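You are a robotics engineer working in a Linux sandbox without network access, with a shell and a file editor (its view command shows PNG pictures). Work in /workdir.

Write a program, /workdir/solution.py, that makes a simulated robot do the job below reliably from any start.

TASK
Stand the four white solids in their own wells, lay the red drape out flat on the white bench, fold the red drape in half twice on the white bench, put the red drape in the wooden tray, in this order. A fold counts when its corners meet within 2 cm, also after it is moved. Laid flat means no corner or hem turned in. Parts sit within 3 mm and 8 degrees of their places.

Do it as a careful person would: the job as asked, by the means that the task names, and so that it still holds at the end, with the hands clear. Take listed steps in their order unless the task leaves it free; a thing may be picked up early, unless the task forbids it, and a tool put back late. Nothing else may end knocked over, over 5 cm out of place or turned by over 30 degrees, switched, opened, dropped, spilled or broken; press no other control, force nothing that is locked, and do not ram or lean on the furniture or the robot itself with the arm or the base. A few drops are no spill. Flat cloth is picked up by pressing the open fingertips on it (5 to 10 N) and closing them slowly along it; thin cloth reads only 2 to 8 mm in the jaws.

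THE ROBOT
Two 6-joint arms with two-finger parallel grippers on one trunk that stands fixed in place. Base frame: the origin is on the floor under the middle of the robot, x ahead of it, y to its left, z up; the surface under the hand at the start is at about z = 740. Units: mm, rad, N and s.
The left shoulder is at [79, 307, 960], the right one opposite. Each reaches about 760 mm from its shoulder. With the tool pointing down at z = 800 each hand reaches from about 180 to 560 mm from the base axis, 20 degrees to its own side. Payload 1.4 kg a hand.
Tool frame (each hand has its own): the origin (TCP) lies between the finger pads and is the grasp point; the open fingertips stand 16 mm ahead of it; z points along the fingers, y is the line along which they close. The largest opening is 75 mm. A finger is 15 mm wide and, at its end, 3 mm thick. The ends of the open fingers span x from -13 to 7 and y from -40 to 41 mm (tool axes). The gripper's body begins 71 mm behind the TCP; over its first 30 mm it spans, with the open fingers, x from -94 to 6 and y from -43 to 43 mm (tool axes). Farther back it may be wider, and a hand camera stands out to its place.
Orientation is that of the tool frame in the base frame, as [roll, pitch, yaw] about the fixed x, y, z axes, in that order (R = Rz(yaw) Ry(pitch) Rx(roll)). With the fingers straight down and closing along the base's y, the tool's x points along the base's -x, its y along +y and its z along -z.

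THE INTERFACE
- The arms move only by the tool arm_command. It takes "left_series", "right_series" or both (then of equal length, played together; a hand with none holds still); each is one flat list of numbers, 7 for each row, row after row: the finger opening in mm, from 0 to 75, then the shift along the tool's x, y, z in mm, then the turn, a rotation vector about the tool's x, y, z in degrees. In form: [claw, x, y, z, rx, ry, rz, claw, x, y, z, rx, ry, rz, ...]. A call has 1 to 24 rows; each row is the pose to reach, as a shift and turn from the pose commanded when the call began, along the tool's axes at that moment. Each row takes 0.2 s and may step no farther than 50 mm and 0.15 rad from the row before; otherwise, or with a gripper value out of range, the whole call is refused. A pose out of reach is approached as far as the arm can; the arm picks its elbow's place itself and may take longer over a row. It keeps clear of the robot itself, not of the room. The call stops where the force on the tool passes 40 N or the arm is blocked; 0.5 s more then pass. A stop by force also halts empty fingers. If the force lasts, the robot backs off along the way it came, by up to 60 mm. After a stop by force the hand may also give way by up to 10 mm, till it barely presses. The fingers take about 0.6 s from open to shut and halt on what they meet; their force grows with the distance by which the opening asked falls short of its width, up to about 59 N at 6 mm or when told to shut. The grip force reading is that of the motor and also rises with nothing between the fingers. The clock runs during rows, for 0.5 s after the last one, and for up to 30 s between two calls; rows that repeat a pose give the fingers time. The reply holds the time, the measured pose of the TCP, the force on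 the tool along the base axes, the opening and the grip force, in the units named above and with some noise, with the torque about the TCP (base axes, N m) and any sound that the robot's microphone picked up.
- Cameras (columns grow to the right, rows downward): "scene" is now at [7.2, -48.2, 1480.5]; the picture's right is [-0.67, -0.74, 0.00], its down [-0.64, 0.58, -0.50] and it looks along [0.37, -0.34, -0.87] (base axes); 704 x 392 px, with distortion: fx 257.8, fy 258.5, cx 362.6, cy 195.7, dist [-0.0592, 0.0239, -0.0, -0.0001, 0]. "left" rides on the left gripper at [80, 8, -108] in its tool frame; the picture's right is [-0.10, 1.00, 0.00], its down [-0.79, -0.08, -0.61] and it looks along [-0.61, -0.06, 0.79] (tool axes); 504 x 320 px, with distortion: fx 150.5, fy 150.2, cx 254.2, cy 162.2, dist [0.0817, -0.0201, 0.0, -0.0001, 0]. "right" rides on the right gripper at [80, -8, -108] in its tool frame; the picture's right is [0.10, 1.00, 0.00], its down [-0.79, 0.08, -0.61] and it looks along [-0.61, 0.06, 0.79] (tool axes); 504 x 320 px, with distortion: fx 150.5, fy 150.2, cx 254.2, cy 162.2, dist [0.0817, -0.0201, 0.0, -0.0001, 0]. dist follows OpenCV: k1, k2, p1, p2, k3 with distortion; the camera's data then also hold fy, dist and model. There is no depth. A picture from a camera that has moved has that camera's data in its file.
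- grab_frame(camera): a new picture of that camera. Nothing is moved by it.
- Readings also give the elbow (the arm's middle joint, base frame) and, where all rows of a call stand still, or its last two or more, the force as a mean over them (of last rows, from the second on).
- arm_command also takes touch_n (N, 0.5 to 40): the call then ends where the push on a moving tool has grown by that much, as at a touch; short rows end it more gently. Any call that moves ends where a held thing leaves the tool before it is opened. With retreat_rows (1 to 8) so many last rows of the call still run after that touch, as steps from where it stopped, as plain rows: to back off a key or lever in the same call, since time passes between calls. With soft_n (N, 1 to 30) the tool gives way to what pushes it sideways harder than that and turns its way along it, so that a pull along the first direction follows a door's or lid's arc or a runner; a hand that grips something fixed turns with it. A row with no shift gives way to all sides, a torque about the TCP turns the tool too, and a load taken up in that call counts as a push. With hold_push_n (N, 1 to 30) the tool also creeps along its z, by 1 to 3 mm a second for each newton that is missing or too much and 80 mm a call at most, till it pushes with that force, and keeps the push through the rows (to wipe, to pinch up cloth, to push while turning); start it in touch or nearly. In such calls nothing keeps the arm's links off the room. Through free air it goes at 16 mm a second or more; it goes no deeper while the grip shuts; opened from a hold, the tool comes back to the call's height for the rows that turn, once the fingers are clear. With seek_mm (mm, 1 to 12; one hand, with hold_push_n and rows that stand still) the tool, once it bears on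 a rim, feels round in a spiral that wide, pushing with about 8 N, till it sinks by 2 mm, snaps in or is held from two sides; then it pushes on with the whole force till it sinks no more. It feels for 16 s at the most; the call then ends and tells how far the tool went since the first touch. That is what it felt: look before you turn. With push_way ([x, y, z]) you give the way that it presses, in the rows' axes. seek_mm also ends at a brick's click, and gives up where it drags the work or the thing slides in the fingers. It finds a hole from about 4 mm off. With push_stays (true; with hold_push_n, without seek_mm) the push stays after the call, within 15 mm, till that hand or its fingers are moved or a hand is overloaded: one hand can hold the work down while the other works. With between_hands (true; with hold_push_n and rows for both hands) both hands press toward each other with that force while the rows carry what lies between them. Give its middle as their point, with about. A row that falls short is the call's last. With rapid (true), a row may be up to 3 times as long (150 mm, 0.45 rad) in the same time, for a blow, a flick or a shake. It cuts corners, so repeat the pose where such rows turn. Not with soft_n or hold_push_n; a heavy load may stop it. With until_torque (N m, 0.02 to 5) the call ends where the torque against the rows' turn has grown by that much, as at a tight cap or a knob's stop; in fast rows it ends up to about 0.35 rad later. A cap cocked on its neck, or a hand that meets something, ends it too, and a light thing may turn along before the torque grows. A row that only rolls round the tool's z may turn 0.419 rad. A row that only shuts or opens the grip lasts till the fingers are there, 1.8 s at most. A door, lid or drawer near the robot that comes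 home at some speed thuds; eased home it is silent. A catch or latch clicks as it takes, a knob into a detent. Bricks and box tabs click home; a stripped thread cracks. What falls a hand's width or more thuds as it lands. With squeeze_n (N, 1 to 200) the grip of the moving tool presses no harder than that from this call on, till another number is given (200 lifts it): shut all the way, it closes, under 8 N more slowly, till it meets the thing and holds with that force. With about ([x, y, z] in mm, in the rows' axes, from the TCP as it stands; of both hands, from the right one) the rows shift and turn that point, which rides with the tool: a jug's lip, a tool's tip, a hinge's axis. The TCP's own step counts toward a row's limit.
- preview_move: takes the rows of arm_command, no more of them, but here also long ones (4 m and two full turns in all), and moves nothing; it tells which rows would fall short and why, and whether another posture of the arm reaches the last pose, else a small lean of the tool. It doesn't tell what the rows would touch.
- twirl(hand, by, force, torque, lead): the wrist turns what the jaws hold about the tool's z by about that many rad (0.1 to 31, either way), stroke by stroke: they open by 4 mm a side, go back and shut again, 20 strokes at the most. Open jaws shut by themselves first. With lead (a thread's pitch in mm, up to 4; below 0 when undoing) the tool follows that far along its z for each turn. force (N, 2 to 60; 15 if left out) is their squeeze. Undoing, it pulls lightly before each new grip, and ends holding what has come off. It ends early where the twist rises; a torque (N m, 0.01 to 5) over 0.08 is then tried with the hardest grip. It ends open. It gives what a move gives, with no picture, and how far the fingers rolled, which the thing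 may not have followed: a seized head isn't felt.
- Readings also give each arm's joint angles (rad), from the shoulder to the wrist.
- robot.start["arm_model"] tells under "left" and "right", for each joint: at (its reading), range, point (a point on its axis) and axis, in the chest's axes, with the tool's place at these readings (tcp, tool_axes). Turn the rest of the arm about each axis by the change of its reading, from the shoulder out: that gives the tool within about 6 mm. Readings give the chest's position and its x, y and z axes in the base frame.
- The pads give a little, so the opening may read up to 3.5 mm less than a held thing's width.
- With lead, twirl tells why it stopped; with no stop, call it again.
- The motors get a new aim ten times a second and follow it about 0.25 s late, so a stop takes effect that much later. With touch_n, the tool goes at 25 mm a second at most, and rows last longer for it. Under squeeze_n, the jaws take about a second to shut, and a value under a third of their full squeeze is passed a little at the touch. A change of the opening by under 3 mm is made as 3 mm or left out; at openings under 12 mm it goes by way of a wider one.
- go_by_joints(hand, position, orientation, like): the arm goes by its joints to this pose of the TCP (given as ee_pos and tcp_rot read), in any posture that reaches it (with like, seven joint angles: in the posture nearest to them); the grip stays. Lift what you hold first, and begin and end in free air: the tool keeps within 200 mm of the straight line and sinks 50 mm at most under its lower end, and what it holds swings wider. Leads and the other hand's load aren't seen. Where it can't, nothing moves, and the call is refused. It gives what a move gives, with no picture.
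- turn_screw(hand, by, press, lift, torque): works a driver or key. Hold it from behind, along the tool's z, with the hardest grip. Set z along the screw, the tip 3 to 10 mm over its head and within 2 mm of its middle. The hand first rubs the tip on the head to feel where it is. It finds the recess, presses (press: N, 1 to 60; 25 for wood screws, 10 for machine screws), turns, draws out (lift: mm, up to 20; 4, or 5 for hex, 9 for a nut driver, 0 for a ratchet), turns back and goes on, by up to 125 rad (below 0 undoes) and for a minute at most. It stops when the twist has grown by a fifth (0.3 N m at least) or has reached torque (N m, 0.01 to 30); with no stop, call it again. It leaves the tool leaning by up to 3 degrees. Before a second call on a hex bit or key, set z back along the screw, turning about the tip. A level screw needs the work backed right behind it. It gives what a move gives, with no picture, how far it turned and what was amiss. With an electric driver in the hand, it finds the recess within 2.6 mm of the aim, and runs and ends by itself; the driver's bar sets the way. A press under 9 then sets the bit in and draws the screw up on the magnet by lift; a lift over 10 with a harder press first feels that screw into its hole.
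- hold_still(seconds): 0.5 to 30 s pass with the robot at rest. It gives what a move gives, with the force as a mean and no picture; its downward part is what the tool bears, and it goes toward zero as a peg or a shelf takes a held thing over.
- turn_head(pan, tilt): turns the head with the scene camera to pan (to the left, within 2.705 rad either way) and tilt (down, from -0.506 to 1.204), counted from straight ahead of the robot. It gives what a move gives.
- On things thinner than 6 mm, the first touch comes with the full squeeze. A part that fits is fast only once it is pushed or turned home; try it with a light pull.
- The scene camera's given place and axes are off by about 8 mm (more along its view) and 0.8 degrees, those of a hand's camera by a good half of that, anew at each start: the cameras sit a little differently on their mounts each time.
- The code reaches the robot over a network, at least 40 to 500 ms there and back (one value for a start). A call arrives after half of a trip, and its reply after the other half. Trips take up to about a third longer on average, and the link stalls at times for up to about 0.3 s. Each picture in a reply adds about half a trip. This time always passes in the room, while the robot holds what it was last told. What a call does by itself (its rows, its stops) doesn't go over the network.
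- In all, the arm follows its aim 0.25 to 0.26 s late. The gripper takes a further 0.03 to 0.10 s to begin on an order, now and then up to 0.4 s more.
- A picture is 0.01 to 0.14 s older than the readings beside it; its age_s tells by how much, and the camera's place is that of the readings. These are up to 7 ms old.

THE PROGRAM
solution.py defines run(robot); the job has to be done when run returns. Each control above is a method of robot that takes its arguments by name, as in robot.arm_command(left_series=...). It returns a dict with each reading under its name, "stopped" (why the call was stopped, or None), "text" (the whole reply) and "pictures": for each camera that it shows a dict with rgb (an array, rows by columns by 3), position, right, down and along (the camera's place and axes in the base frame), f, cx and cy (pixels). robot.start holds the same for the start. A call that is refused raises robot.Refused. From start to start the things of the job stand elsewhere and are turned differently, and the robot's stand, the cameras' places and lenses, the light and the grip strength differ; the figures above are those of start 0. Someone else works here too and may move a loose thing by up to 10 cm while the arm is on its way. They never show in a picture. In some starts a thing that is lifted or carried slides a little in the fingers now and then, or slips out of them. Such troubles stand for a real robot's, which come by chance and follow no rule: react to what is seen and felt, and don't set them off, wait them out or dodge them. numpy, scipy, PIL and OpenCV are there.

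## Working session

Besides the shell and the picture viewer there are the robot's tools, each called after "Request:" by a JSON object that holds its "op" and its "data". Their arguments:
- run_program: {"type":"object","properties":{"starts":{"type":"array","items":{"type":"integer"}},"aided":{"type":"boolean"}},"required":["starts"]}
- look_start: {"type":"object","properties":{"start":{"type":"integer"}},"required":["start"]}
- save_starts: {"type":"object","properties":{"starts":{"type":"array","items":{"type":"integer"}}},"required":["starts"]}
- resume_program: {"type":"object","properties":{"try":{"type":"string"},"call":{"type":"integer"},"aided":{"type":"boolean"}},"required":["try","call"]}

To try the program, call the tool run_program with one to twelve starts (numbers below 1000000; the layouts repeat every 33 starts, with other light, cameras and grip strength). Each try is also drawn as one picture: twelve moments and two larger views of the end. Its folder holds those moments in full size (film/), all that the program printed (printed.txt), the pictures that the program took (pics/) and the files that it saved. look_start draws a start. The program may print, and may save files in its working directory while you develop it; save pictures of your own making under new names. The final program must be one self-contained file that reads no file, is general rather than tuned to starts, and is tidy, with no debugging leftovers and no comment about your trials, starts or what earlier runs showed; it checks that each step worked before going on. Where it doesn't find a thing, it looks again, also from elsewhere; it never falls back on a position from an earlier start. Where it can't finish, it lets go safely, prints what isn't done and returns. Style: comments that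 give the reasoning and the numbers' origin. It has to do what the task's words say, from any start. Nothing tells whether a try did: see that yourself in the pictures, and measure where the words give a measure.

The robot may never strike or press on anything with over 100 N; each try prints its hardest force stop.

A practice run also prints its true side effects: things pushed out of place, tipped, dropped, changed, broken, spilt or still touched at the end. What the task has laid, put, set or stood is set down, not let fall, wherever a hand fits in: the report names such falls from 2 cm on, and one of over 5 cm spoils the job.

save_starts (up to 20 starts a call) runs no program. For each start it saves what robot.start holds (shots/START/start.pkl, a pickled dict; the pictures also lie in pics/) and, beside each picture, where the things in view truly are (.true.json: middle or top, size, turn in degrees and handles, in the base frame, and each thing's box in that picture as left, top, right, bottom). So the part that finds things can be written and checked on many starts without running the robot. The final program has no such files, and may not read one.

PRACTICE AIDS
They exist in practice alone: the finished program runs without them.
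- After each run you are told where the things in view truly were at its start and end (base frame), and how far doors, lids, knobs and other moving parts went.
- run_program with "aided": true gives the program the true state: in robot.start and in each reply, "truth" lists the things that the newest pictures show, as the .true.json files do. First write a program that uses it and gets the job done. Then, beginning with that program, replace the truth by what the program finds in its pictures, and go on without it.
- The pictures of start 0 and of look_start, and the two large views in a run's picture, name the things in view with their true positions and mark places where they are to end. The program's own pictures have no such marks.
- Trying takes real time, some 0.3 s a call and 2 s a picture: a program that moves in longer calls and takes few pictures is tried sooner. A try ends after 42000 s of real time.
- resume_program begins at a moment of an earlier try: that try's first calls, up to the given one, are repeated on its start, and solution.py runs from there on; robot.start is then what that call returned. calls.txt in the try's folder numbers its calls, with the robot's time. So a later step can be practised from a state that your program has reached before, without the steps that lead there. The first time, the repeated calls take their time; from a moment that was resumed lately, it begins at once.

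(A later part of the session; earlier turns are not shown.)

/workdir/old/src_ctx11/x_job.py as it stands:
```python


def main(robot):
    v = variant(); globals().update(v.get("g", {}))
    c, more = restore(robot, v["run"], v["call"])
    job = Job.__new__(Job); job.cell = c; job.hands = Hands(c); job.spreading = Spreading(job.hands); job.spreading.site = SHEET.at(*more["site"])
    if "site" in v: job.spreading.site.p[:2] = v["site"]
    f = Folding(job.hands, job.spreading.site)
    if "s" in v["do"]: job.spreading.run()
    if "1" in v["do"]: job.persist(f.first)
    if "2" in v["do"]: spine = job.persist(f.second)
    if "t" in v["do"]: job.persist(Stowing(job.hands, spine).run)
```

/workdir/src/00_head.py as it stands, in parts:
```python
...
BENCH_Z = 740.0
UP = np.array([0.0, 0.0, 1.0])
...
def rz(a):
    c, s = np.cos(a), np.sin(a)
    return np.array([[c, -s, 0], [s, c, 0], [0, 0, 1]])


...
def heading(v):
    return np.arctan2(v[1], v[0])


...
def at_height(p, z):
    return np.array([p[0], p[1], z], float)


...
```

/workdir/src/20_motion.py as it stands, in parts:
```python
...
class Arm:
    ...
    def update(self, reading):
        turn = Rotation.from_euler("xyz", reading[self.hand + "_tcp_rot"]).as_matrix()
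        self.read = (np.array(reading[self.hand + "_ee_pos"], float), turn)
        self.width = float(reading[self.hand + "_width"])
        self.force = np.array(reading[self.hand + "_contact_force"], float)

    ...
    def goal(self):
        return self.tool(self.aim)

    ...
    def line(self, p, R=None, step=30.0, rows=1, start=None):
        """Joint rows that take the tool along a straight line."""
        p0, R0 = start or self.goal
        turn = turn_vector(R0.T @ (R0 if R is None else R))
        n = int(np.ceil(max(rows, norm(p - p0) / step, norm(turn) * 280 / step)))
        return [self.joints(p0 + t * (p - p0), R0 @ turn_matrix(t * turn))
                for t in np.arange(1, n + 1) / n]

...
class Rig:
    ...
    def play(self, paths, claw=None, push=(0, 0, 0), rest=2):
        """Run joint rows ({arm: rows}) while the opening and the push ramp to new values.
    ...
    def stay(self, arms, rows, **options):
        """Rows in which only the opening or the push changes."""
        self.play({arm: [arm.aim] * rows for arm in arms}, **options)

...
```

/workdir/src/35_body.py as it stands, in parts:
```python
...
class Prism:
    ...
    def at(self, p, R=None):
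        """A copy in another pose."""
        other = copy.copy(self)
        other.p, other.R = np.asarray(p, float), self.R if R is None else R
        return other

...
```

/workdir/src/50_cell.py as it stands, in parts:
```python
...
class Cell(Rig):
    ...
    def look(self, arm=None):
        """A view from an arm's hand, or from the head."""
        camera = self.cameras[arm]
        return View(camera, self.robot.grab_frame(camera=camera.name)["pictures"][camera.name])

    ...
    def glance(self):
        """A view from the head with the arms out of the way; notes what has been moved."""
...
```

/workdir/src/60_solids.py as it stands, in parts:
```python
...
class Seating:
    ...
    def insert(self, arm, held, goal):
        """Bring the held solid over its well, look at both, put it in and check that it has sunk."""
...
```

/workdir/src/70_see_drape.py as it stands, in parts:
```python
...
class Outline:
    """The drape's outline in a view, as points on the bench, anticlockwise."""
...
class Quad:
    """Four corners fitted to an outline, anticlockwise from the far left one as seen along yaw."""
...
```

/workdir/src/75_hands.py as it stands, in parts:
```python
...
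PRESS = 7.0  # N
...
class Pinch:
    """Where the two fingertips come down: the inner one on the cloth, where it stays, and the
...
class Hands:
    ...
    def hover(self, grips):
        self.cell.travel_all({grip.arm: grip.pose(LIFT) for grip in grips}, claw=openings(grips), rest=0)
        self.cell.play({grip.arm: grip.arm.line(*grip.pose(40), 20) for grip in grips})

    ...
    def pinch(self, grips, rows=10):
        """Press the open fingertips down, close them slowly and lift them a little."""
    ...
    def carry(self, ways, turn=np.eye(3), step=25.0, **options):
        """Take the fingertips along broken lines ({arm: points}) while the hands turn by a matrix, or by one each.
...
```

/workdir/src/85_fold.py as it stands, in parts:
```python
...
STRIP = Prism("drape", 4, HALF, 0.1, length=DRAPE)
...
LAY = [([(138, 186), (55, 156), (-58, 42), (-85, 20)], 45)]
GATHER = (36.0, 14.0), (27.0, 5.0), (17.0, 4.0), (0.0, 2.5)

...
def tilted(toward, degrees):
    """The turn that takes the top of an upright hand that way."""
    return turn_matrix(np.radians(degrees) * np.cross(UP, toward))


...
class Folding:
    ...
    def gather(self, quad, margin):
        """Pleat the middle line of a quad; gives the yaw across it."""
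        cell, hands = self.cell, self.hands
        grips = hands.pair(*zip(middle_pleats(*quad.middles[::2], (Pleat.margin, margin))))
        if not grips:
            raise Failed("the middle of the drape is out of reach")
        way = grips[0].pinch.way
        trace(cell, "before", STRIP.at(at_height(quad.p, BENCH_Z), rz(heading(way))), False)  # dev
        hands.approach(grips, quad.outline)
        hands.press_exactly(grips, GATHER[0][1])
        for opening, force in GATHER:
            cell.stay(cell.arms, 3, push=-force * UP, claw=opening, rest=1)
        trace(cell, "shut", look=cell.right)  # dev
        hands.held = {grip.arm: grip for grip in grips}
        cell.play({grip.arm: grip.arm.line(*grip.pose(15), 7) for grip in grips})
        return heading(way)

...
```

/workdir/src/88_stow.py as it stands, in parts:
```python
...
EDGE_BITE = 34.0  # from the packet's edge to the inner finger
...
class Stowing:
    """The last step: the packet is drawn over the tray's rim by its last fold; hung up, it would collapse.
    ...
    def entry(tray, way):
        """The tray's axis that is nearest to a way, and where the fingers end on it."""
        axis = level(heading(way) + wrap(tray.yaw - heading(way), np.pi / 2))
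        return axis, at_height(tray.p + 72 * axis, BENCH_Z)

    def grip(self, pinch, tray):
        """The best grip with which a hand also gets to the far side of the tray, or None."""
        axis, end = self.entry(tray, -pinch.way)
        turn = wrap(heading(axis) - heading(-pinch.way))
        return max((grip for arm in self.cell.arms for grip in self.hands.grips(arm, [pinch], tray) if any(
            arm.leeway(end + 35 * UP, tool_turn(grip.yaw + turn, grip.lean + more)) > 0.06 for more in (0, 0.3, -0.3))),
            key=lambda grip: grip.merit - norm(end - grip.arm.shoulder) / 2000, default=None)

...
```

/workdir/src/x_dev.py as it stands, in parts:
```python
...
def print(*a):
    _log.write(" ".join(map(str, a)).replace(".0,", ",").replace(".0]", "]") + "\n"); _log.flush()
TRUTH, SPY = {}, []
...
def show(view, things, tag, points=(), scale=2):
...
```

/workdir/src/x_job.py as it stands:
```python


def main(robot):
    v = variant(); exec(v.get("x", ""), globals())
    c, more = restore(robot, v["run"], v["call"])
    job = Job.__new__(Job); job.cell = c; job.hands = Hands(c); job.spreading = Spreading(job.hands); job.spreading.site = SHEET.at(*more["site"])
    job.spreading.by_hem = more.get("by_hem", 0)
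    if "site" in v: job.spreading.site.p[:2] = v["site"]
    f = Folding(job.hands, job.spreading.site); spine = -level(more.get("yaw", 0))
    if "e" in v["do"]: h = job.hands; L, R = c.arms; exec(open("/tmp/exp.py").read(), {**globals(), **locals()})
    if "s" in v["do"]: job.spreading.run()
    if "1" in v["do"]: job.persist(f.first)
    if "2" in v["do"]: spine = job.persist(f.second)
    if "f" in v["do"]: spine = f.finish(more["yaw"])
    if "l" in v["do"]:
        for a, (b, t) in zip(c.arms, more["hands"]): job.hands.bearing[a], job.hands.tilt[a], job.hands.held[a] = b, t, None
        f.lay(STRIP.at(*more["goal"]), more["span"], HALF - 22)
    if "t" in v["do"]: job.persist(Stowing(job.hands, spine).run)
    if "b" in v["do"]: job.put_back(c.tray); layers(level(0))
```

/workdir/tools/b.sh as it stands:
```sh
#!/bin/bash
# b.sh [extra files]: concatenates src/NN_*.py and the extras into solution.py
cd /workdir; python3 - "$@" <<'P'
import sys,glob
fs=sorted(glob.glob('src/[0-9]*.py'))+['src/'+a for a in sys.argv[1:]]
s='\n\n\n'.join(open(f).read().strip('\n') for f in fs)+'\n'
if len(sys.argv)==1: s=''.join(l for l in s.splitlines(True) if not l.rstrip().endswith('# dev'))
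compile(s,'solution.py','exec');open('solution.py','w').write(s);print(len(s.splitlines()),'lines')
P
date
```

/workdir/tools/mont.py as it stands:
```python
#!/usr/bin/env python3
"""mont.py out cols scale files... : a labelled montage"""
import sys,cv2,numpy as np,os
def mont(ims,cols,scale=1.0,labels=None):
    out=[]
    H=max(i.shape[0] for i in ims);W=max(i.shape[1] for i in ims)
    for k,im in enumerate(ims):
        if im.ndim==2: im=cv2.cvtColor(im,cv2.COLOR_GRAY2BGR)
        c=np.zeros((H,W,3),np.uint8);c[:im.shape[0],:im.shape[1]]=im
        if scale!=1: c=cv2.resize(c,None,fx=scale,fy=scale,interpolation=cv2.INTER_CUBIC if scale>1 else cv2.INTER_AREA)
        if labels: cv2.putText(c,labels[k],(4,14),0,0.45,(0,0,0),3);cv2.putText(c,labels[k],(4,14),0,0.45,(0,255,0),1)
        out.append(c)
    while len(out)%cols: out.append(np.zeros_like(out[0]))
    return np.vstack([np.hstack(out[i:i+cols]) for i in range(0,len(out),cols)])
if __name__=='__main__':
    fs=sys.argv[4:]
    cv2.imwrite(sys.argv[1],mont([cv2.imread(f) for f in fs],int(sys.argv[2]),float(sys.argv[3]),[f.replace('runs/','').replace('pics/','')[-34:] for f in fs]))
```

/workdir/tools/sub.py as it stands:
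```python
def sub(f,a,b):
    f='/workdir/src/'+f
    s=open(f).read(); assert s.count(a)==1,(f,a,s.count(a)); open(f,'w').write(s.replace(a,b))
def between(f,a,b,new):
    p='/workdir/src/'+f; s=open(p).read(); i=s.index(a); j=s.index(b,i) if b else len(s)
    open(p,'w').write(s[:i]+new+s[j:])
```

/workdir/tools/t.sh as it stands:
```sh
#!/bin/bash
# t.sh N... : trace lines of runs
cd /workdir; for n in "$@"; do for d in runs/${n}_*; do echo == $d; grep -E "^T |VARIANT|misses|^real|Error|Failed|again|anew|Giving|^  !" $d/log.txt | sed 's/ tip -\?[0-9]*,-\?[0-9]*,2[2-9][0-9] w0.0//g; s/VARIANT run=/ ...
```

```bash
cd /workdir && tools/t.sh 118 119
```

```text
== runs/118_start5
"114_start5",call=253,do="l",x="LAY=[([(138,186),(55,156),(-58,42),(-85,20)],45),([(-125,20)],0),([(-165,20)],0)]"
T lay x 92,89,57,91 y -110,-106,-122,-98 z 1,2,1,1 top 39 tip -91,75,26 w2.8 tip -85,-81,19 w2.2 WORST 41
T lay x 49,43,15,47 y -115,-112,-125,-102 z 1,2,1,1 top 46 tip -130,69,32 w2.8 tip -128,-80,20 w2.2 WORST 39
T lay x 12,6,-22,9 y -109,-106,-121,-96 z 1,2,1,1 top 41 tip -170,73,25 w2.8 tip -164,-80,21 w2.2 WORST 39
T folded x 13,6,-21,9 y -107,-105,-121,-96 z 1,2,1,1 top 30 WORST 38
real 67
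== runs/119_start5
"107_start5",call=226,do="f",x="LAY=[([(138,186)],3),([(96,171)],7),([(55,156)],7),([(-58,42)],23),([(-85,20)],5),([(-125,20)],0),([(-165,20)],0)]"
T before x 201,196,-194,-194 y -96,-98,-100,-97 z 1,1,2,1 top 10 
   misses [7.9 2.9]
   misses [0.4 2.7]
T shut x 181,177,-175,-176 y -97,-97,-95,-93 z 1,2,2,1 top 23 tip 1,84,1 w1.6 tip 0,-72,2 w2.5 
T hang x 156,152,134,133 y -101,-102,-97,-101 z 18,33,20,20 top 216 tip 158,79,198 w1.6 tip 149,-80,204 w2.2 WORST 23
T lay x 140,144,123,125 y -104,-102,-99,-99 z 1,10,1,1 top 198 tip 144,75,181 w1.6 tip 137,-76,182 w2.2 WORST 22
T lay x 132,133,113,118 y -110,-108,-109,-102 z 1,5,1,1 top 192 tip 101,75,170 w1.6 tip 101,-79,180 w2.2 WORST 21
T lay x 122,123,100,114 y -96,-92,-97,-91 z 1,1,1,1 top 175 tip 57,75,158 w1.6 tip 57,-79,156 w2.2 WORST 23
T lay x 107,106,85,98 y -95,-91,-94,-90 z 1,2,1,1 top 61 tip -68,76,47 w1.6 tip -61,-80,40 w2.2 WORST 21
T lay x 97,91,77,90 y -99,-98,-97,-94 z 1,2,1,1 top 38 tip -92,74,26 w1.6 tip -83,-82,21 w2.2 WORST 20
T lay x 48,39,32,44 y -103,-102,-101,-98 z 1,3,1,1 top 43 tip -131,75,29 w1.6 tip -127,-77,20 w2.2 WORST 16
T lay x 12,3,-4,8 y -103,-103,-100,-98 z 1,3,1,1 top 41 tip -170,72,26 w1.6 tip -166,-80,21 w2.2 WORST 16
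T folded x 6,-4,-9,1 y -95,-92,-97,-94 z 1,3,1,1 top 25 WORST 14
real 274
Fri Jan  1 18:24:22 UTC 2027
```

```bash
cd /workdir && python3 - <<'P'
import sys; sys.path.insert(0,'tools')
from sub import *
f='85_fold.py'
sub(f,'GATHER = (36.0, 14.0), (27.0, 5.0), (17.0, 4.0), (0.0, 2.5)','GATHER = (36.0, 13.0), (20.0, 5.0)')
sub(f,'''            cell.stay(cell.arms, 3, push=-force * UP, claw=opening, rest=1)
''','''            cell.stay(cell.arms, 3, push=-force * UP, claw=opening, rest=1)
        cell.play({arm: arm.line(arm.goal[0] + 1.5 * UP, rows=2) for arm in cell.arms})
        cell.stay(cell.arms, 2, claw=0.0)
''')
P
tools/b.sh x_dev.py x_job.py; ls runs/119_start5 | tr '\n' ' '; grep -E "lack|stretch" runs/119_start5/log.txt; python3 tools/mont.py v/a.png 3 0.5 runs/119_start5/dbg_*hang.jpg runs/119_start5/dbg_*lay.jpg
```

```text
3078 lines
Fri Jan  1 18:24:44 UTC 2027
calls.txt dbg_247_shut.jpg dbg_247_shut.pkl dbg_253_hang.jpg dbg_253_hang.pkl dbg_255_lay.jpg dbg_255_lay.pkl dbg_257_lay.jpg dbg_257_lay.pkl dbg_259_lay.jpg dbg_259_lay.pkl dbg_261_lay.jpg dbg_261_lay.pkl dbg_263_lay.jpg dbg_263_lay.pkl dbg_265_lay.jpg dbg_265_lay.pkl dbg_267_lay.jpg dbg_267_lay.pkl dbg_271_folded.jpg dbg_271_folded.pkl film film.png keep_253.pkl keep_271.pkl log.txt pics printed.txt solution.py texts.txt    lack 0.00 [  0.   0.   0.  23. -35. -11.]
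   lack 0.00 [  0.   0.   0.  23. -36. -11.]
   stretch 180 160
   lack 0.00 [  0.   0.   0.  20. -31.  -8.]
   lack 0.01 [ -3.  30. -13. -16.  -3.   9.]
   lack 0.01 [-11.  48.  -8. -18.  -1.  12.]
   lack 0.01 [-10.  55.  -1. -15.   0.   5.]
   lack 0.07 [-42.  41.  46.  -1.   1.   0.]
```

View /workdir/v/a.png

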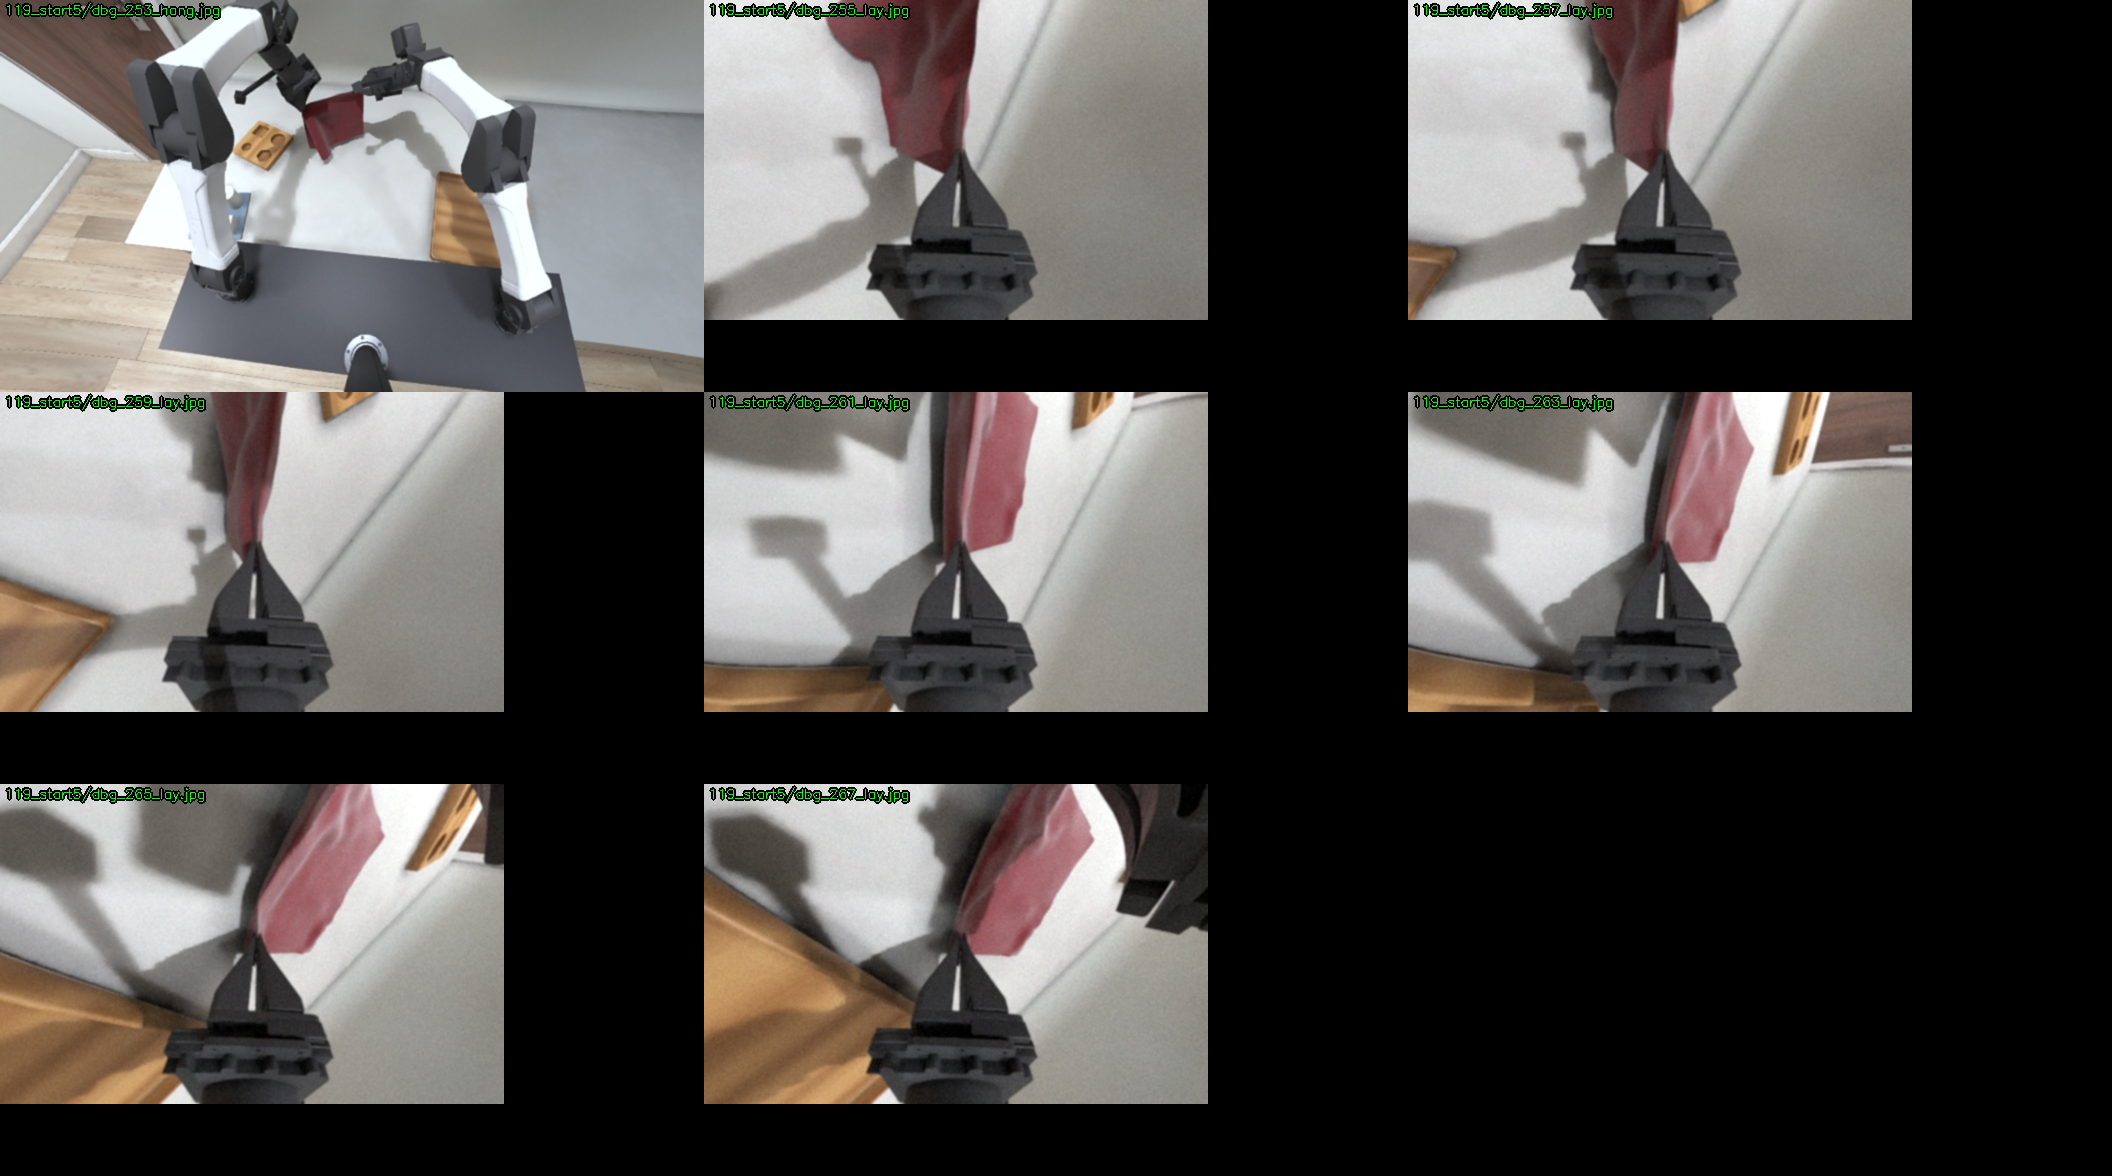

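```bash
cd /workdir; cat > /tmp/variants <<'E'
run="119_start5",call=253,do="l",x="LAY=[([(150,184),(-5,35),(-20,20)],45),([(-85,20)],0),([(-150,20)],0)]"
run="119_start5",call=253,do="l",x="LAY=[([(60,206)],-20),([(48,186),(-20,140)],20),([(-110,40),(-130,20)],45),([(-165,20)],0)]"
run="119_start5",call=271,do="t"
E
```

```text
(no output)
```

Request:
{"op": "resume_program", "data": {"try": "119_start5", "call": 253, "aided": true}}

```text
start 5: the program ran to its end; ended at 502 s after 10 calls; force stops 0; side effects: drape tray was pushed out of place; picture: runs/120_start5/film.png
truly, at the start (base frame, mm): wooden holder middle [525.0, 409.0, 752.0], turned 157.0 degrees; white cube middle [226.0, 429.0, 770.0], turned -84.0 degrees; white cylinder middle [306.0, 437.0, 783.0], turned -84.0 degrees; white six-sided prism middle [318.0, 531.0, 779.0], turned -72.0 degrees; white ball middle [217.0, 512.0, 774.0], turned -84.0 degrees; red drape middle [380.0, 161.0, 762.0], its own corners [[400.0, 188.0, 740.0], [295.0, 250.0, 741.0], [379.0, 95.0, 741.0], [499.0, 101.0, 743.0]], 23% lying open; white bench top [496.0, 140.0, 740.0], turned 90.0 degrees; drape tray top [319.0, -105.0, 745.0], turned -96.0 degrees; wooden tray middle [319.0, -105.0, 754.0], turned -96.0 degrees; parts board middle [261.0, 475.0, 747.0], turned -84.0 degrees
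truly, at the end (base frame, mm): wooden holder middle [525.0, 409.0, 752.0], turned 157.0 degrees; white cube middle [226.0, 429.0, 770.0], turned -84.0 degrees; white cylinder middle [306.0, 437.0, 783.0], turned -84.0 degrees; white six-sided prism middle [318.0, 531.0, 779.0], turned -72.0 degrees; white ball middle [217.0, 512.0, 774.0], turned -84.0 degrees; red drape middle [371.0, 25.0, 744.0], its own corners [[480.0, -2.0, 753.0], [494.0, 9.0, 742.0], [498.0, 5.0, 741.0], [502.0, 11.0, 741.0]], 26% lying open; white bench top [496.0, 140.0, 740.0], turned 90.0 degrees; drape tray top [320.0, -306.0, 745.0], turned -95.0 degrees; parts board middle [261.0, 475.0, 747.0], turned -84.0 degrees
```

Request:
{"op": "resume_program", "data": {"try": "119_start5", "call": 253, "aided": true}}

```text
start 5: the program ran to its end; ended at 504 s after 12 calls; force stops 0; side effects: drape tray was pushed out of place; picture: runs/121_start5/film.png
truly, at the start (base frame, mm): wooden holder middle [525.0, 409.0, 752.0], turned 157.0 degrees; white cube middle [226.0, 429.0, 770.0], turned -84.0 degrees; white cylinder middle [306.0, 437.0, 783.0], turned -84.0 degrees; white six-sided prism middle [318.0, 531.0, 779.0], turned -72.0 degrees; white ball middle [217.0, 512.0, 774.0], turned -84.0 degrees; red drape middle [380.0, 161.0, 762.0], its own corners [[400.0, 188.0, 740.0], [295.0, 250.0, 741.0], [379.0, 95.0, 741.0], [499.0, 101.0, 743.0]], 23% lying open; white bench top [496.0, 140.0, 740.0], turned 90.0 degrees; drape tray top [319.0, -105.0, 745.0], turned -96.0 degrees; wooden tray middle [319.0, -105.0, 754.0], turned -96.0 degrees; parts board middle [261.0, 475.0, 747.0], turned -84.0 degrees
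truly, at the end (base frame, mm): wooden holder middle [525.0, 409.0, 752.0], turned 157.0 degrees; white cube middle [226.0, 429.0, 770.0], turned -84.0 degrees; white cylinder middle [306.0, 437.0, 783.0], turned -84.0 degrees; white six-sided prism middle [318.0, 531.0, 779.0], turned -72.0 degrees; white ball middle [217.0, 512.0, 774.0], turned -84.0 degrees; red drape middle [357.0, 18.0, 744.0], its own corners [[493.0, 9.0, 743.0], [487.0, 9.0, 744.0], [482.0, 5.0, 741.0], [486.0, 7.0, 742.0]], 26% lying open; white bench top [496.0, 140.0, 740.0], turned 90.0 degrees; drape tray top [320.0, -306.0, 745.0], turned -95.0 degrees; parts board middle [261.0, 475.0, 747.0], turned -84.0 degrees
```

Request:
{"op": "resume_program", "data": {"try": "119_start5", "call": 271, "aided": true}}

```text
start 5: the program ran to its end; ended at 602 s after 48 calls; force stops 0; side effects: drape tray was pushed out of place; picture: runs/122_start5/film.png
truly, at the start (base frame, mm): wooden holder middle [525.0, 409.0, 752.0], turned 157.0 degrees; white cube middle [226.0, 429.0, 770.0], turned -84.0 degrees; white cylinder middle [306.0, 437.0, 783.0], turned -84.0 degrees; white six-sided prism middle [318.0, 531.0, 779.0], turned -72.0 degrees; white ball middle [217.0, 512.0, 774.0], turned -84.0 degrees; red drape middle [380.0, 161.0, 762.0], its own corners [[400.0, 188.0, 740.0], [295.0, 250.0, 741.0], [379.0, 95.0, 741.0], [499.0, 101.0, 743.0]], 23% lying open; white bench top [496.0, 140.0, 740.0], turned 90.0 degrees; drape tray top [319.0, -105.0, 745.0], turned -96.0 degrees; wooden tray middle [319.0, -105.0, 754.0], turned -96.0 degrees; parts board middle [261.0, 475.0, 747.0], turned -84.0 degrees
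truly, at the end (base frame, mm): wooden holder middle [525.0, 409.0, 752.0], turned 157.0 degrees; white cube middle [226.0, 429.0, 770.0], turned -84.0 degrees; white cylinder middle [306.0, 437.0, 783.0], turned -84.0 degrees; white six-sided prism middle [318.0, 531.0, 779.0], turned -72.0 degrees; white ball middle [217.0, 512.0, 774.0], turned -84.0 degrees; red drape middle [337.0, -295.0, 749.0], its own corners [[432.0, -200.0, 749.0], [430.0, -222.0, 749.0], [435.0, -202.0, 746.0], [434.0, -201.0, 747.0]], 25% lying open; white bench top [496.0, 140.0, 740.0], turned 90.0 degrees; drape tray top [339.0, -308.0, 745.0], turned -95.0 degrees; parts board middle [261.0, 475.0, 747.0], turned -84.0 degrees
```

```bash
cd /workdir && tools/t.sh 120 121; grep lack runs/121_start5/log.txt; cut -c1-170 runs/122_start5/log.txt
```

```text
== runs/120_start5
"119_start5",call=253,do="l",x="LAY=[([(150,184),(-5,35),(-20,20)],45),([(-85,20)],0),([(-150,20)],0)]"
T lay x 123,143,134,141 y -94,-96,-98,-95 z 10,1,1,1 top 36 tip -30,82,23 w1.6 tip -25,-76,16 w2.2 WORST 22
T lay x 62,83,80,87 y -98,-99,-102,-98 z 11,2,1,1 top 37 tip -92,74,25 w1.6 tip -85,-82,21 w2.2 WORST 27
T lay x -1,18,16,23 y -96,-97,-99,-97 z 11,2,1,1 top 42 tip -155,73,27 w1.6 tip -150,-79,21 w2.2 WORST 25
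T folded x -4,14,15,22 y -94,-93,-99,-96 z 13,2,1,1 top 25 WORST 28
real 254
== runs/121_start5
"119_start5",call=253,do="l",x="LAY=[([(60,206)],-20),([(48,186),(-20,140)],20),([(-110,40),(-130,20)],45),([(-165,20)],0)]"
T lay x 70,67,45,45 y -104,-102,-100,-104 z 16,26,19,19 top 215 tip 66,77,195 w1.6 tip 61,-79,203 w2.2 WORST 24
T lay x 46,62,32,37 y -89,-84,-90,-90 z 4,1,1,2 top 160 tip -17,75,143 w1.6 tip -21,-80,137 w2.2 WORST 30
T lay x 24,40,25,30 y -88,-84,-85,-85 z 19,15,1,2 top 41 tip -139,77,26 w1.6 tip -137,-77,20 w2.2 WORST 20
T lay x 15,12,3,8 y -95,-97,-92,-92 z 2,3,1,2 top 41 tip -170,73,26 w1.6 tip -163,-80,22 w2.2 WORST 12
T folded x 13,8,2,6 y -93,-89,-90,-90 z 3,4,1,2 top 22 WORST 11
real 95
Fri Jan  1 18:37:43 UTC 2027
   lack 0.00 [  0.   0.   0.  22. -35. -10.]
   lack 0.00 [ -3.  30. -16. -17.  -1.   7.]
   lack 0.01 [-10.  48.  -8. -18.   5.  11.]
   lack 0.01 [-11.  55.  -0. -15.   3.   6.]
   lack 0.07 [-43.  40.  45.  -0.   0.   0.]
VARIANT run="119_start5",call=271,do="t"
   refind holder 0.88 vs truth [-0.3  3.3  2.1] tilt 0/0
   refind tray 0.88 None
   quad [348.   17.2] len [195.  196.8 194.7 192.5] blunt [ 2.7  3.4  4.4 12.3] waves [3.3 1.5 2.5 3.9] area 0.242
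DRAPE stow [[488, 3, 741], [478, 0, 743], [477, -7, 741], [484, 1, 741]] open 0.26 top 765.0 call 272 real 136
GAPS3 [ 7. -0. -0.] [-3.  3.  2.] [-7. -2. -0.] [ 3.  0. -0.] worst 15
   beyond 465
shift tray [22.  0.] 0 0.95 right [  -0. -137.   -2.] 5.0 0 call 272
   refind tray 0.86 vs truth [ 1.2 -5.5  1.5] tilt 0/0
   width 4.7
   refind tray 0.86 vs truth [ 0.5 -5.5  1.8] tilt 0/0
   refind holder 0.88 vs truth [-0.3  3.2  2.1] tilt 0/0
   refind tray 0.91 vs truth [-1.4  1.5  0.9] tilt 0/0
   quad [348.3  16.9] len [195.  196.6 194.7 193.1] blunt [ 2.9  3.6  4.7 11.7] waves [4.  1.6 2.2 4. ] area 0.242
DRAPE stow [[488, 3, 741], [478, 0, 743], [477, -7, 741], [484, 1, 741]] open 0.26 top 765.0 call 287 real 165
GAPS3 [ 7. -0. -0.] [-3.  3.  2.] [-7. -2. -0.] [ 3.  0. -0.] worst 15
   beyond 464
   berth [368.6 -17.9] turn 44 ahead -33 aside -24
   agreement 0.99 left [385.3  16.9] [-90.   0.] 0.43 Spread
   slid [-4.8  6.8  0.7] [-5.5  8.8  5.8] [ 1.7  0.7 -0.4]
   refind holder 0.88 vs truth [-0.3  3.3  2.1] tilt 0/0
   refind tray 0.92 vs truth [-1.4  1.5  0.9] tilt 0/0
   quad [368.7 -15.3] len [199.3 196.5 194.4 197.1] blunt [ 4.1  3.6  3.9 11.6] waves [7.2 1.3 2.  3. ] area 0.245
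DRAPE stow [[483, 63, 741], [477, 55, 743], [481, 49, 741], [482, 60, 741]] open 0.26 top 763.0 call 301 real 216
GAPS3 [ 6. -2. -0.] [-2.  4.  2.] [-8. -1. -0.] [ 3. -1. -0.] worst 14
   beyond 404
   berth [368.6 -17.9] turn 6 ahead -3 aside -0
   agreement 0.99 right [359.9 -79.2] [-12.   0.] 0.43 Pinch
   pressed right [-4.1 -0.6 -1.6] [ 0.4 -1.3 10.5]
   shut right [-4.9 -7.  -0.7] [-4.9 -5.   8.9]
   widths [2.5] call 311
   refind tray 0.56 vs truth [-1.7  0.7  1.6] tilt 0/0
GAPS3 [ 7. -1. -0.] [-3.  4.  2.] [-7. -3. -0.] [ 3. -0. -0.] worst 14
GAPS3 [4. 2. 5.] [-13.   2.  -6.] [ 4. -2. -1.] [ 4. -1.  1.] worst 20
GAPS3 [7. 1. 1.] [-16.   1.   1.] [ 5. -2. -2.] [ 5. -1. -1.] worst 23
   refind holder 0.88 vs truth [-0.3  3.2  2.1] tilt 0/0
   refind tray 0.92 vs truth [-1.4  1.5  1. ] tilt 0/0
   quad [ 338.  -294.8] len [192.9 196.8 191.6 185.9] blunt [-0.7  3.7  1.1  6.2] waves [ 5.   4.1  6.1 12. ] area 0.247
DRAPE stow [[432, -200, 749], [430, -222, 749], [435, -202, 746], [434, -201, 747]] open 0.25 top 774.0 call 319 real 307
GAPS3 [6. 1. 1.] [-16.   1.   1.] [ 4. -2. -2.] [ 5. -1. -1.] worst 22
   beyond 116
real 307
```

```bash
cd /workdir; ls runs/122_start5/film runs/122_start5/pics | tr '\n' ' '; python3 - <<'P'
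from PIL import Image
im=Image.open('/workdir/runs/122_start5/film.png'); print(im.size)
P
```

```text
runs/122_start5/film: 00_480s.png 01_507s.png 02_507s.png 03_507s.png 04_536s.png 05_537s.png 06_537s.png 07_566s.png 08_566s.png 09_584s.png 10_602s.png 11_602s.png  runs/122_start5/pics: 318_scene.json 318_scene.png 319_scene.json 319_scene.png 322_right.json 322_right.png 331_right.json 331_right.png 335_scene.json 335_scene.png 339_left.json 339_left.png 350_scene.json 350_scene.png 353_right.json 353_right.png 361_scene.json 361_scene.png 368_scene.json 368_scene.png (1280, 1000)
```

View /workdir/runs/122_start5/film.png

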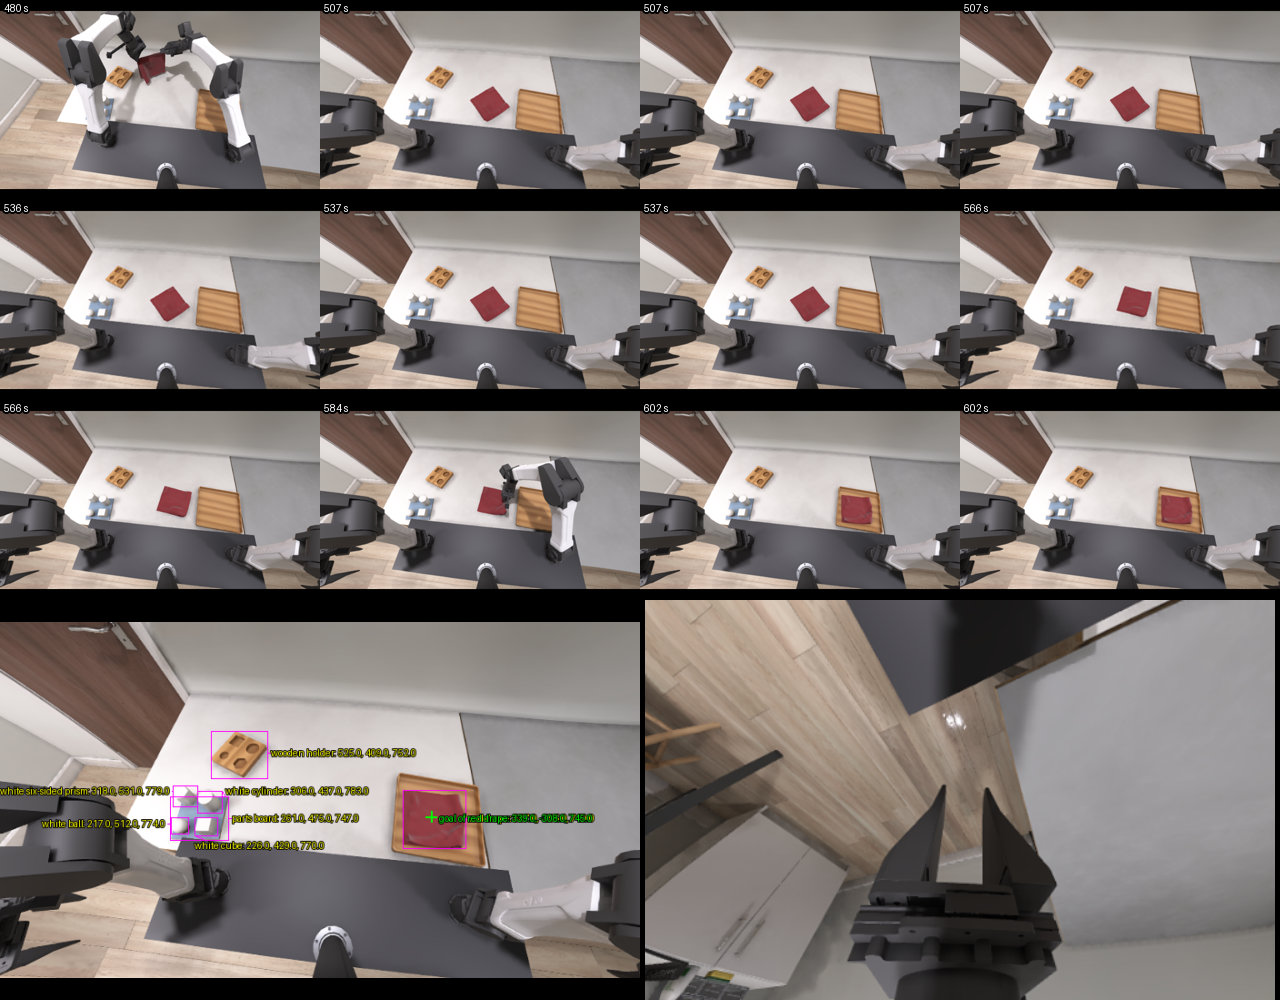

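```bash
cd /workdir && ls runs/122_start5/keep*; cat > /tmp/exp.py <<'E'
quad = Quad(Outline(c.glance()), more["yaw"] + np.pi)
st = Stowing(h, spine)
globals().update(EDGE_BITE=v["bite"], PRESS=v.get("press", 7))
g = st.grip(Pinch(quad.middles[3] - v["bite"] * quad.out[3], -quad.out[3]), c.tray)
fr = STRIP.at(at_height(quad.p, BENCH_Z), rz(heading(-quad.out[3])))
def tr(tag):
    show(c.look(g.arm), [], tag); o = (np.array(TRUTH["red drape"]["own_corners"], float) - fr.p) @ fr.R; o[:, :2] -= o[3, :2]
    print("T", tag, "x", o[:, 0].round(), "y", o[:, 1].round(), "z", o[:, 2], "w%.1f" % g.arm.width, "worst %d" % cdist(o, o).max())
h.hover([g]); tr("hover")
h.pinch([g]); tr("pinched")
start, (axis, end) = g.pinch.inner, st.entry(c.tray, quad.out[3])
turn, far = rz(heading(axis) - heading(quad.out[3])), (end - start) @ axis
H = v.get("H", 65)
h.carry({g.arm: [start + 25 * axis + H * UP]}, tilted(axis, v.get("tilt", 40)) @ turn, step=12); tr("lifted")
h.carry({g.arm: [end - far / 2 * axis + H * UP]}, step=14); tr("half")
h.carry({g.arm: [end - 45 * axis + H * UP]}, step=14); tr("drawn")
h.carry({g.arm: [end + 20 * UP]}, step=12); tr("down")
E
sed -i 's/exec(open("\/tmp\/exp.py").read(), {\*\*globals(), \*\*locals()})/globals().update(locals()); exec(open("\/tmp\/exp.py").read(), globals())/' src/x_job.py; tools/b.sh x_dev.py x_job.py; cat > /tmp/variants <<'E'
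run="122_start5",call=301,do="e",bite=34
run="122_start5",call=301,do="e",bite=22,H=55
E
```

```text
runs/122_start5/keep_272.pkl
runs/122_start5/keep_287.pkl
runs/122_start5/keep_301.pkl
runs/122_start5/keep_319.pkl
3078 lines
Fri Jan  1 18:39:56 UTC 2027
```

Request:
{"op": "resume_program", "data": {"try": "122_start5", "call": 301, "aided": true}}

```text
start 5: the program ran to its end; ended at 595 s after 20 calls; force stops 0; side effects: drape tray was pushed out of place; drape is still touched; picture: runs/123_start5/film.png
truly, at the start (base frame, mm): wooden holder middle [525.0, 409.0, 752.0], turned 157.0 degrees; white cube middle [226.0, 429.0, 770.0], turned -84.0 degrees; white cylinder middle [306.0, 437.0, 783.0], turned -84.0 degrees; white six-sided prism middle [318.0, 531.0, 779.0], turned -72.0 degrees; white ball middle [217.0, 512.0, 774.0], turned -84.0 degrees; red drape middle [380.0, 161.0, 762.0], its own corners [[400.0, 188.0, 740.0], [295.0, 250.0, 741.0], [379.0, 95.0, 741.0], [499.0, 101.0, 743.0]], 23% lying open; white bench top [496.0, 140.0, 740.0], turned 90.0 degrees; drape tray top [319.0, -105.0, 745.0], turned -96.0 degrees; wooden tray middle [319.0, -105.0, 754.0], turned -96.0 degrees; parts board middle [261.0, 475.0, 747.0], turned -84.0 degrees
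truly, at the end (base frame, mm): wooden holder middle [525.0, 409.0, 752.0], turned 157.0 degrees; white cube middle [226.0, 429.0, 770.0], turned -84.0 degrees; white cylinder middle [306.0, 437.0, 783.0], turned -84.0 degrees; white six-sided prism middle [318.0, 531.0, 779.0], turned -72.0 degrees; white ball middle [217.0, 512.0, 774.0], turned -84.0 degrees; red drape middle [346.0, -297.0, 750.0], its own corners [[444.0, -200.0, 749.0], [440.0, -232.0, 749.0], [445.0, -207.0, 746.0], [444.0, -203.0, 746.0]], 25% lying open; white bench top [496.0, 140.0, 740.0], turned 90.0 degrees; drape tray top [339.0, -308.0, 745.0], turned -95.0 degrees; wooden tray middle [339.0, -308.0, 754.0], turned -95.0 degrees; parts board middle [261.0, 475.0, 747.0], turned -84.0 degrees
```

Request:
{"op": "resume_program", "data": {"try": "122_start5", "call": 301, "aided": true}}

```text
start 5: the program ran to its end; ended at 586 s after 12 calls; force stops 0; side effects: drape tray was pushed out of place; picture: runs/124_start5/film.png
truly, at the start (base frame, mm): wooden holder middle [525.0, 409.0, 752.0], turned 157.0 degrees; white cube middle [226.0, 429.0, 770.0], turned -84.0 degrees; white cylinder middle [306.0, 437.0, 783.0], turned -84.0 degrees; white six-sided prism middle [318.0, 531.0, 779.0], turned -72.0 degrees; white ball middle [217.0, 512.0, 774.0], turned -84.0 degrees; red drape middle [380.0, 161.0, 762.0], its own corners [[400.0, 188.0, 740.0], [295.0, 250.0, 741.0], [379.0, 95.0, 741.0], [499.0, 101.0, 743.0]], 23% lying open; white bench top [496.0, 140.0, 740.0], turned 90.0 degrees; drape tray top [319.0, -105.0, 745.0], turned -96.0 degrees; wooden tray middle [319.0, -105.0, 754.0], turned -96.0 degrees; parts board middle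 [261.0, 475.0, 747.0], turned -84.0 degrees
truly, at the end (base frame, mm): wooden holder middle [525.0, 409.0, 752.0], turned 157.0 degrees; white cube middle [226.0, 429.0, 770.0], turned -84.0 degrees; white cylinder middle [306.0, 437.0, 783.0], turned -84.0 degrees; white six-sided prism middle [318.0, 531.0, 779.0], turned -72.0 degrees; white ball middle [217.0, 512.0, 774.0], turned -84.0 degrees; red drape middle [369.0, -21.0, 743.0], its own corners [[481.0, 57.0, 741.0], [475.0, 49.0, 743.0], [480.0, 43.0, 741.0], [480.0, 54.0, 741.0]], 26% lying open; white bench top [496.0, 140.0, 740.0], turned 90.0 degrees; drape tray top [339.0, -308.0, 745.0], turned -95.0 degrees; wooden tray middle [339.0, -308.0, 754.0], turned -95.0 degrees; parts board middle [261.0, 475.0, 747.0], turned -84.0 degrees
```

```bash
cd /workdir && tools/t.sh 123 124; python3 tools/mont.py v/a.png 4 0.4 runs/12[34]_start5/dbg_*{hover,pinched,lifted,drawn}.jpg
```

```text
== runs/123_start5
"122_start5",call=301,do="e",bite=34
T hover x [  3.  -6. -11.   0.] y [-0.  4. -1.  0.] z [1. 3. 1. 1.] w58.9 worst 14
T pinched x [  3.  -6. -11.   0.] y [-0.  4. -3.  0.] z [1. 3. 1. 1.] w8.4 worst 13
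T lifted x [  4. -23. -11.   0.] y [ 1.  4. -3.  0.] z [3. 4. 1. 1.] w2.5 worst 27
T half x [  4. -27. -10.   0.] y [ 2.  2. -3.  0.] z [3. 4. 1. 1.] w2.5 worst 30
T drawn x [  0. -28.  -3.   0.] y [ 0.  1. -2.  0.] z [20.  9.  6. 13.] w2.5 worst 29
T down x [  3. -29.  -4.   0.] y [ 1. -2. -2.  0.] z [9. 9. 6. 6.] w2.5 worst 32
real 159
== runs/124_start5
"122_start5",call=301,do="e",bite=22,H=55
T hover x [  3.  -6. -11.   0.] y [-0.  4. -1.  0.] z [1. 3. 1. 1.] w58.9 worst 14
T pinched x [  3.  -6. -11.   0.] y [-0.  4. -2.  0.] z [1. 3. 1. 1.] w0.0 worst 14
    raise Failed("the drape has slipped from the fingers")
<run_path>.Failed: the drape has slipped from the fingers
real 36
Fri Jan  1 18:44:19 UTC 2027
```

View /workdir/v/a.png

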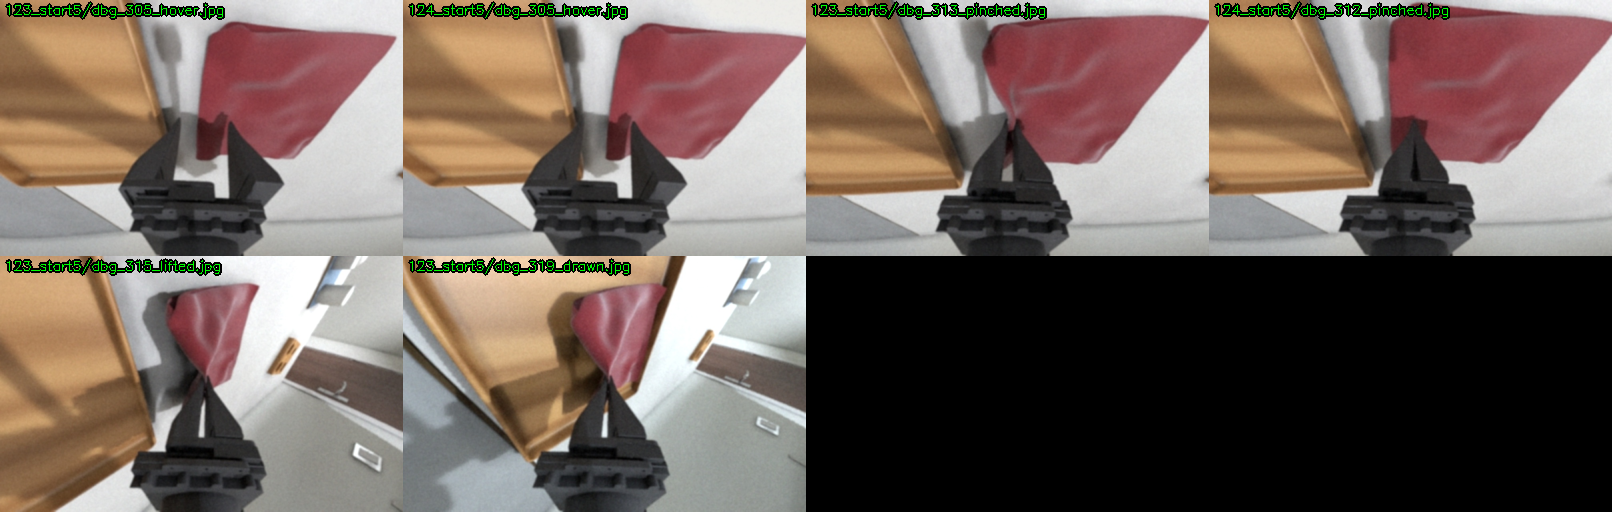

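```bash
cd /workdir && sed -i 's/^globals().update(EDGE_BITE=v\["bite"\], PRESS=v.get("press", 7))/PRESS = v.get("press", 7); Pinch.span = v.get("span", 58); Pinch.tipped = v.get("tipped", 0.033)/; s/^h.carry({g.arm: \[end - far \/ 2 \* axis + H \* UP\]}, step=14); tr("half")/h.carry({g.arm: [end - far \/ 2 * axis + H * UP]}, step=14, rest=0)/; s/; tr("hover")//' /tmp/exp.py; cat > /tmp/variants <<'E'
run="122_start5",call=301,do="e",bite=50,span=70,tipped=0.06,press=10
run="122_start5",call=301,do="e",bite=40,span=60,tipped=0.08,press=10,tilt=15
E
```

```text
(no output)
```

Request:
{"op": "resume_program", "data": {"try": "122_start5", "call": 301, "aided": true}}

```text
start 5: the program ran to its end; ended at 595 s after 18 calls; force stops 0; side effects: drape tray was pushed out of place; drape is still touched; picture: runs/125_start5/film.png
truly, at the start (base frame, mm): wooden holder middle [525.0, 409.0, 752.0], turned 157.0 degrees; white cube middle [226.0, 429.0, 770.0], turned -84.0 degrees; white cylinder middle [306.0, 437.0, 783.0], turned -84.0 degrees; white six-sided prism middle [318.0, 531.0, 779.0], turned -72.0 degrees; white ball middle [217.0, 512.0, 774.0], turned -84.0 degrees; red drape middle [380.0, 161.0, 762.0], its own corners [[400.0, 188.0, 740.0], [295.0, 250.0, 741.0], [379.0, 95.0, 741.0], [499.0, 101.0, 743.0]], 23% lying open; white bench top [496.0, 140.0, 740.0], turned 90.0 degrees; drape tray top [319.0, -105.0, 745.0], turned -96.0 degrees; wooden tray middle [319.0, -105.0, 754.0], turned -96.0 degrees; parts board middle [261.0, 475.0, 747.0], turned -84.0 degrees
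truly, at the end (base frame, mm): wooden holder middle [525.0, 409.0, 752.0], turned 157.0 degrees; white cube middle [226.0, 429.0, 770.0], turned -84.0 degrees; white cylinder middle [306.0, 437.0, 783.0], turned -84.0 degrees; white six-sided prism middle [318.0, 531.0, 779.0], turned -72.0 degrees; white ball middle [217.0, 512.0, 774.0], turned -84.0 degrees; red drape middle [343.0, -306.0, 751.0], its own corners [[445.0, -220.0, 749.0], [442.0, -244.0, 749.0], [448.0, -215.0, 746.0], [446.0, -221.0, 747.0]], 25% lying open; white bench top [496.0, 140.0, 740.0], turned 90.0 degrees; drape tray top [339.0, -308.0, 745.0], turned -95.0 degrees; wooden tray middle [339.0, -308.0, 754.0], turned -95.0 degrees; parts board middle [261.0, 475.0, 747.0], turned -84.0 degrees
```

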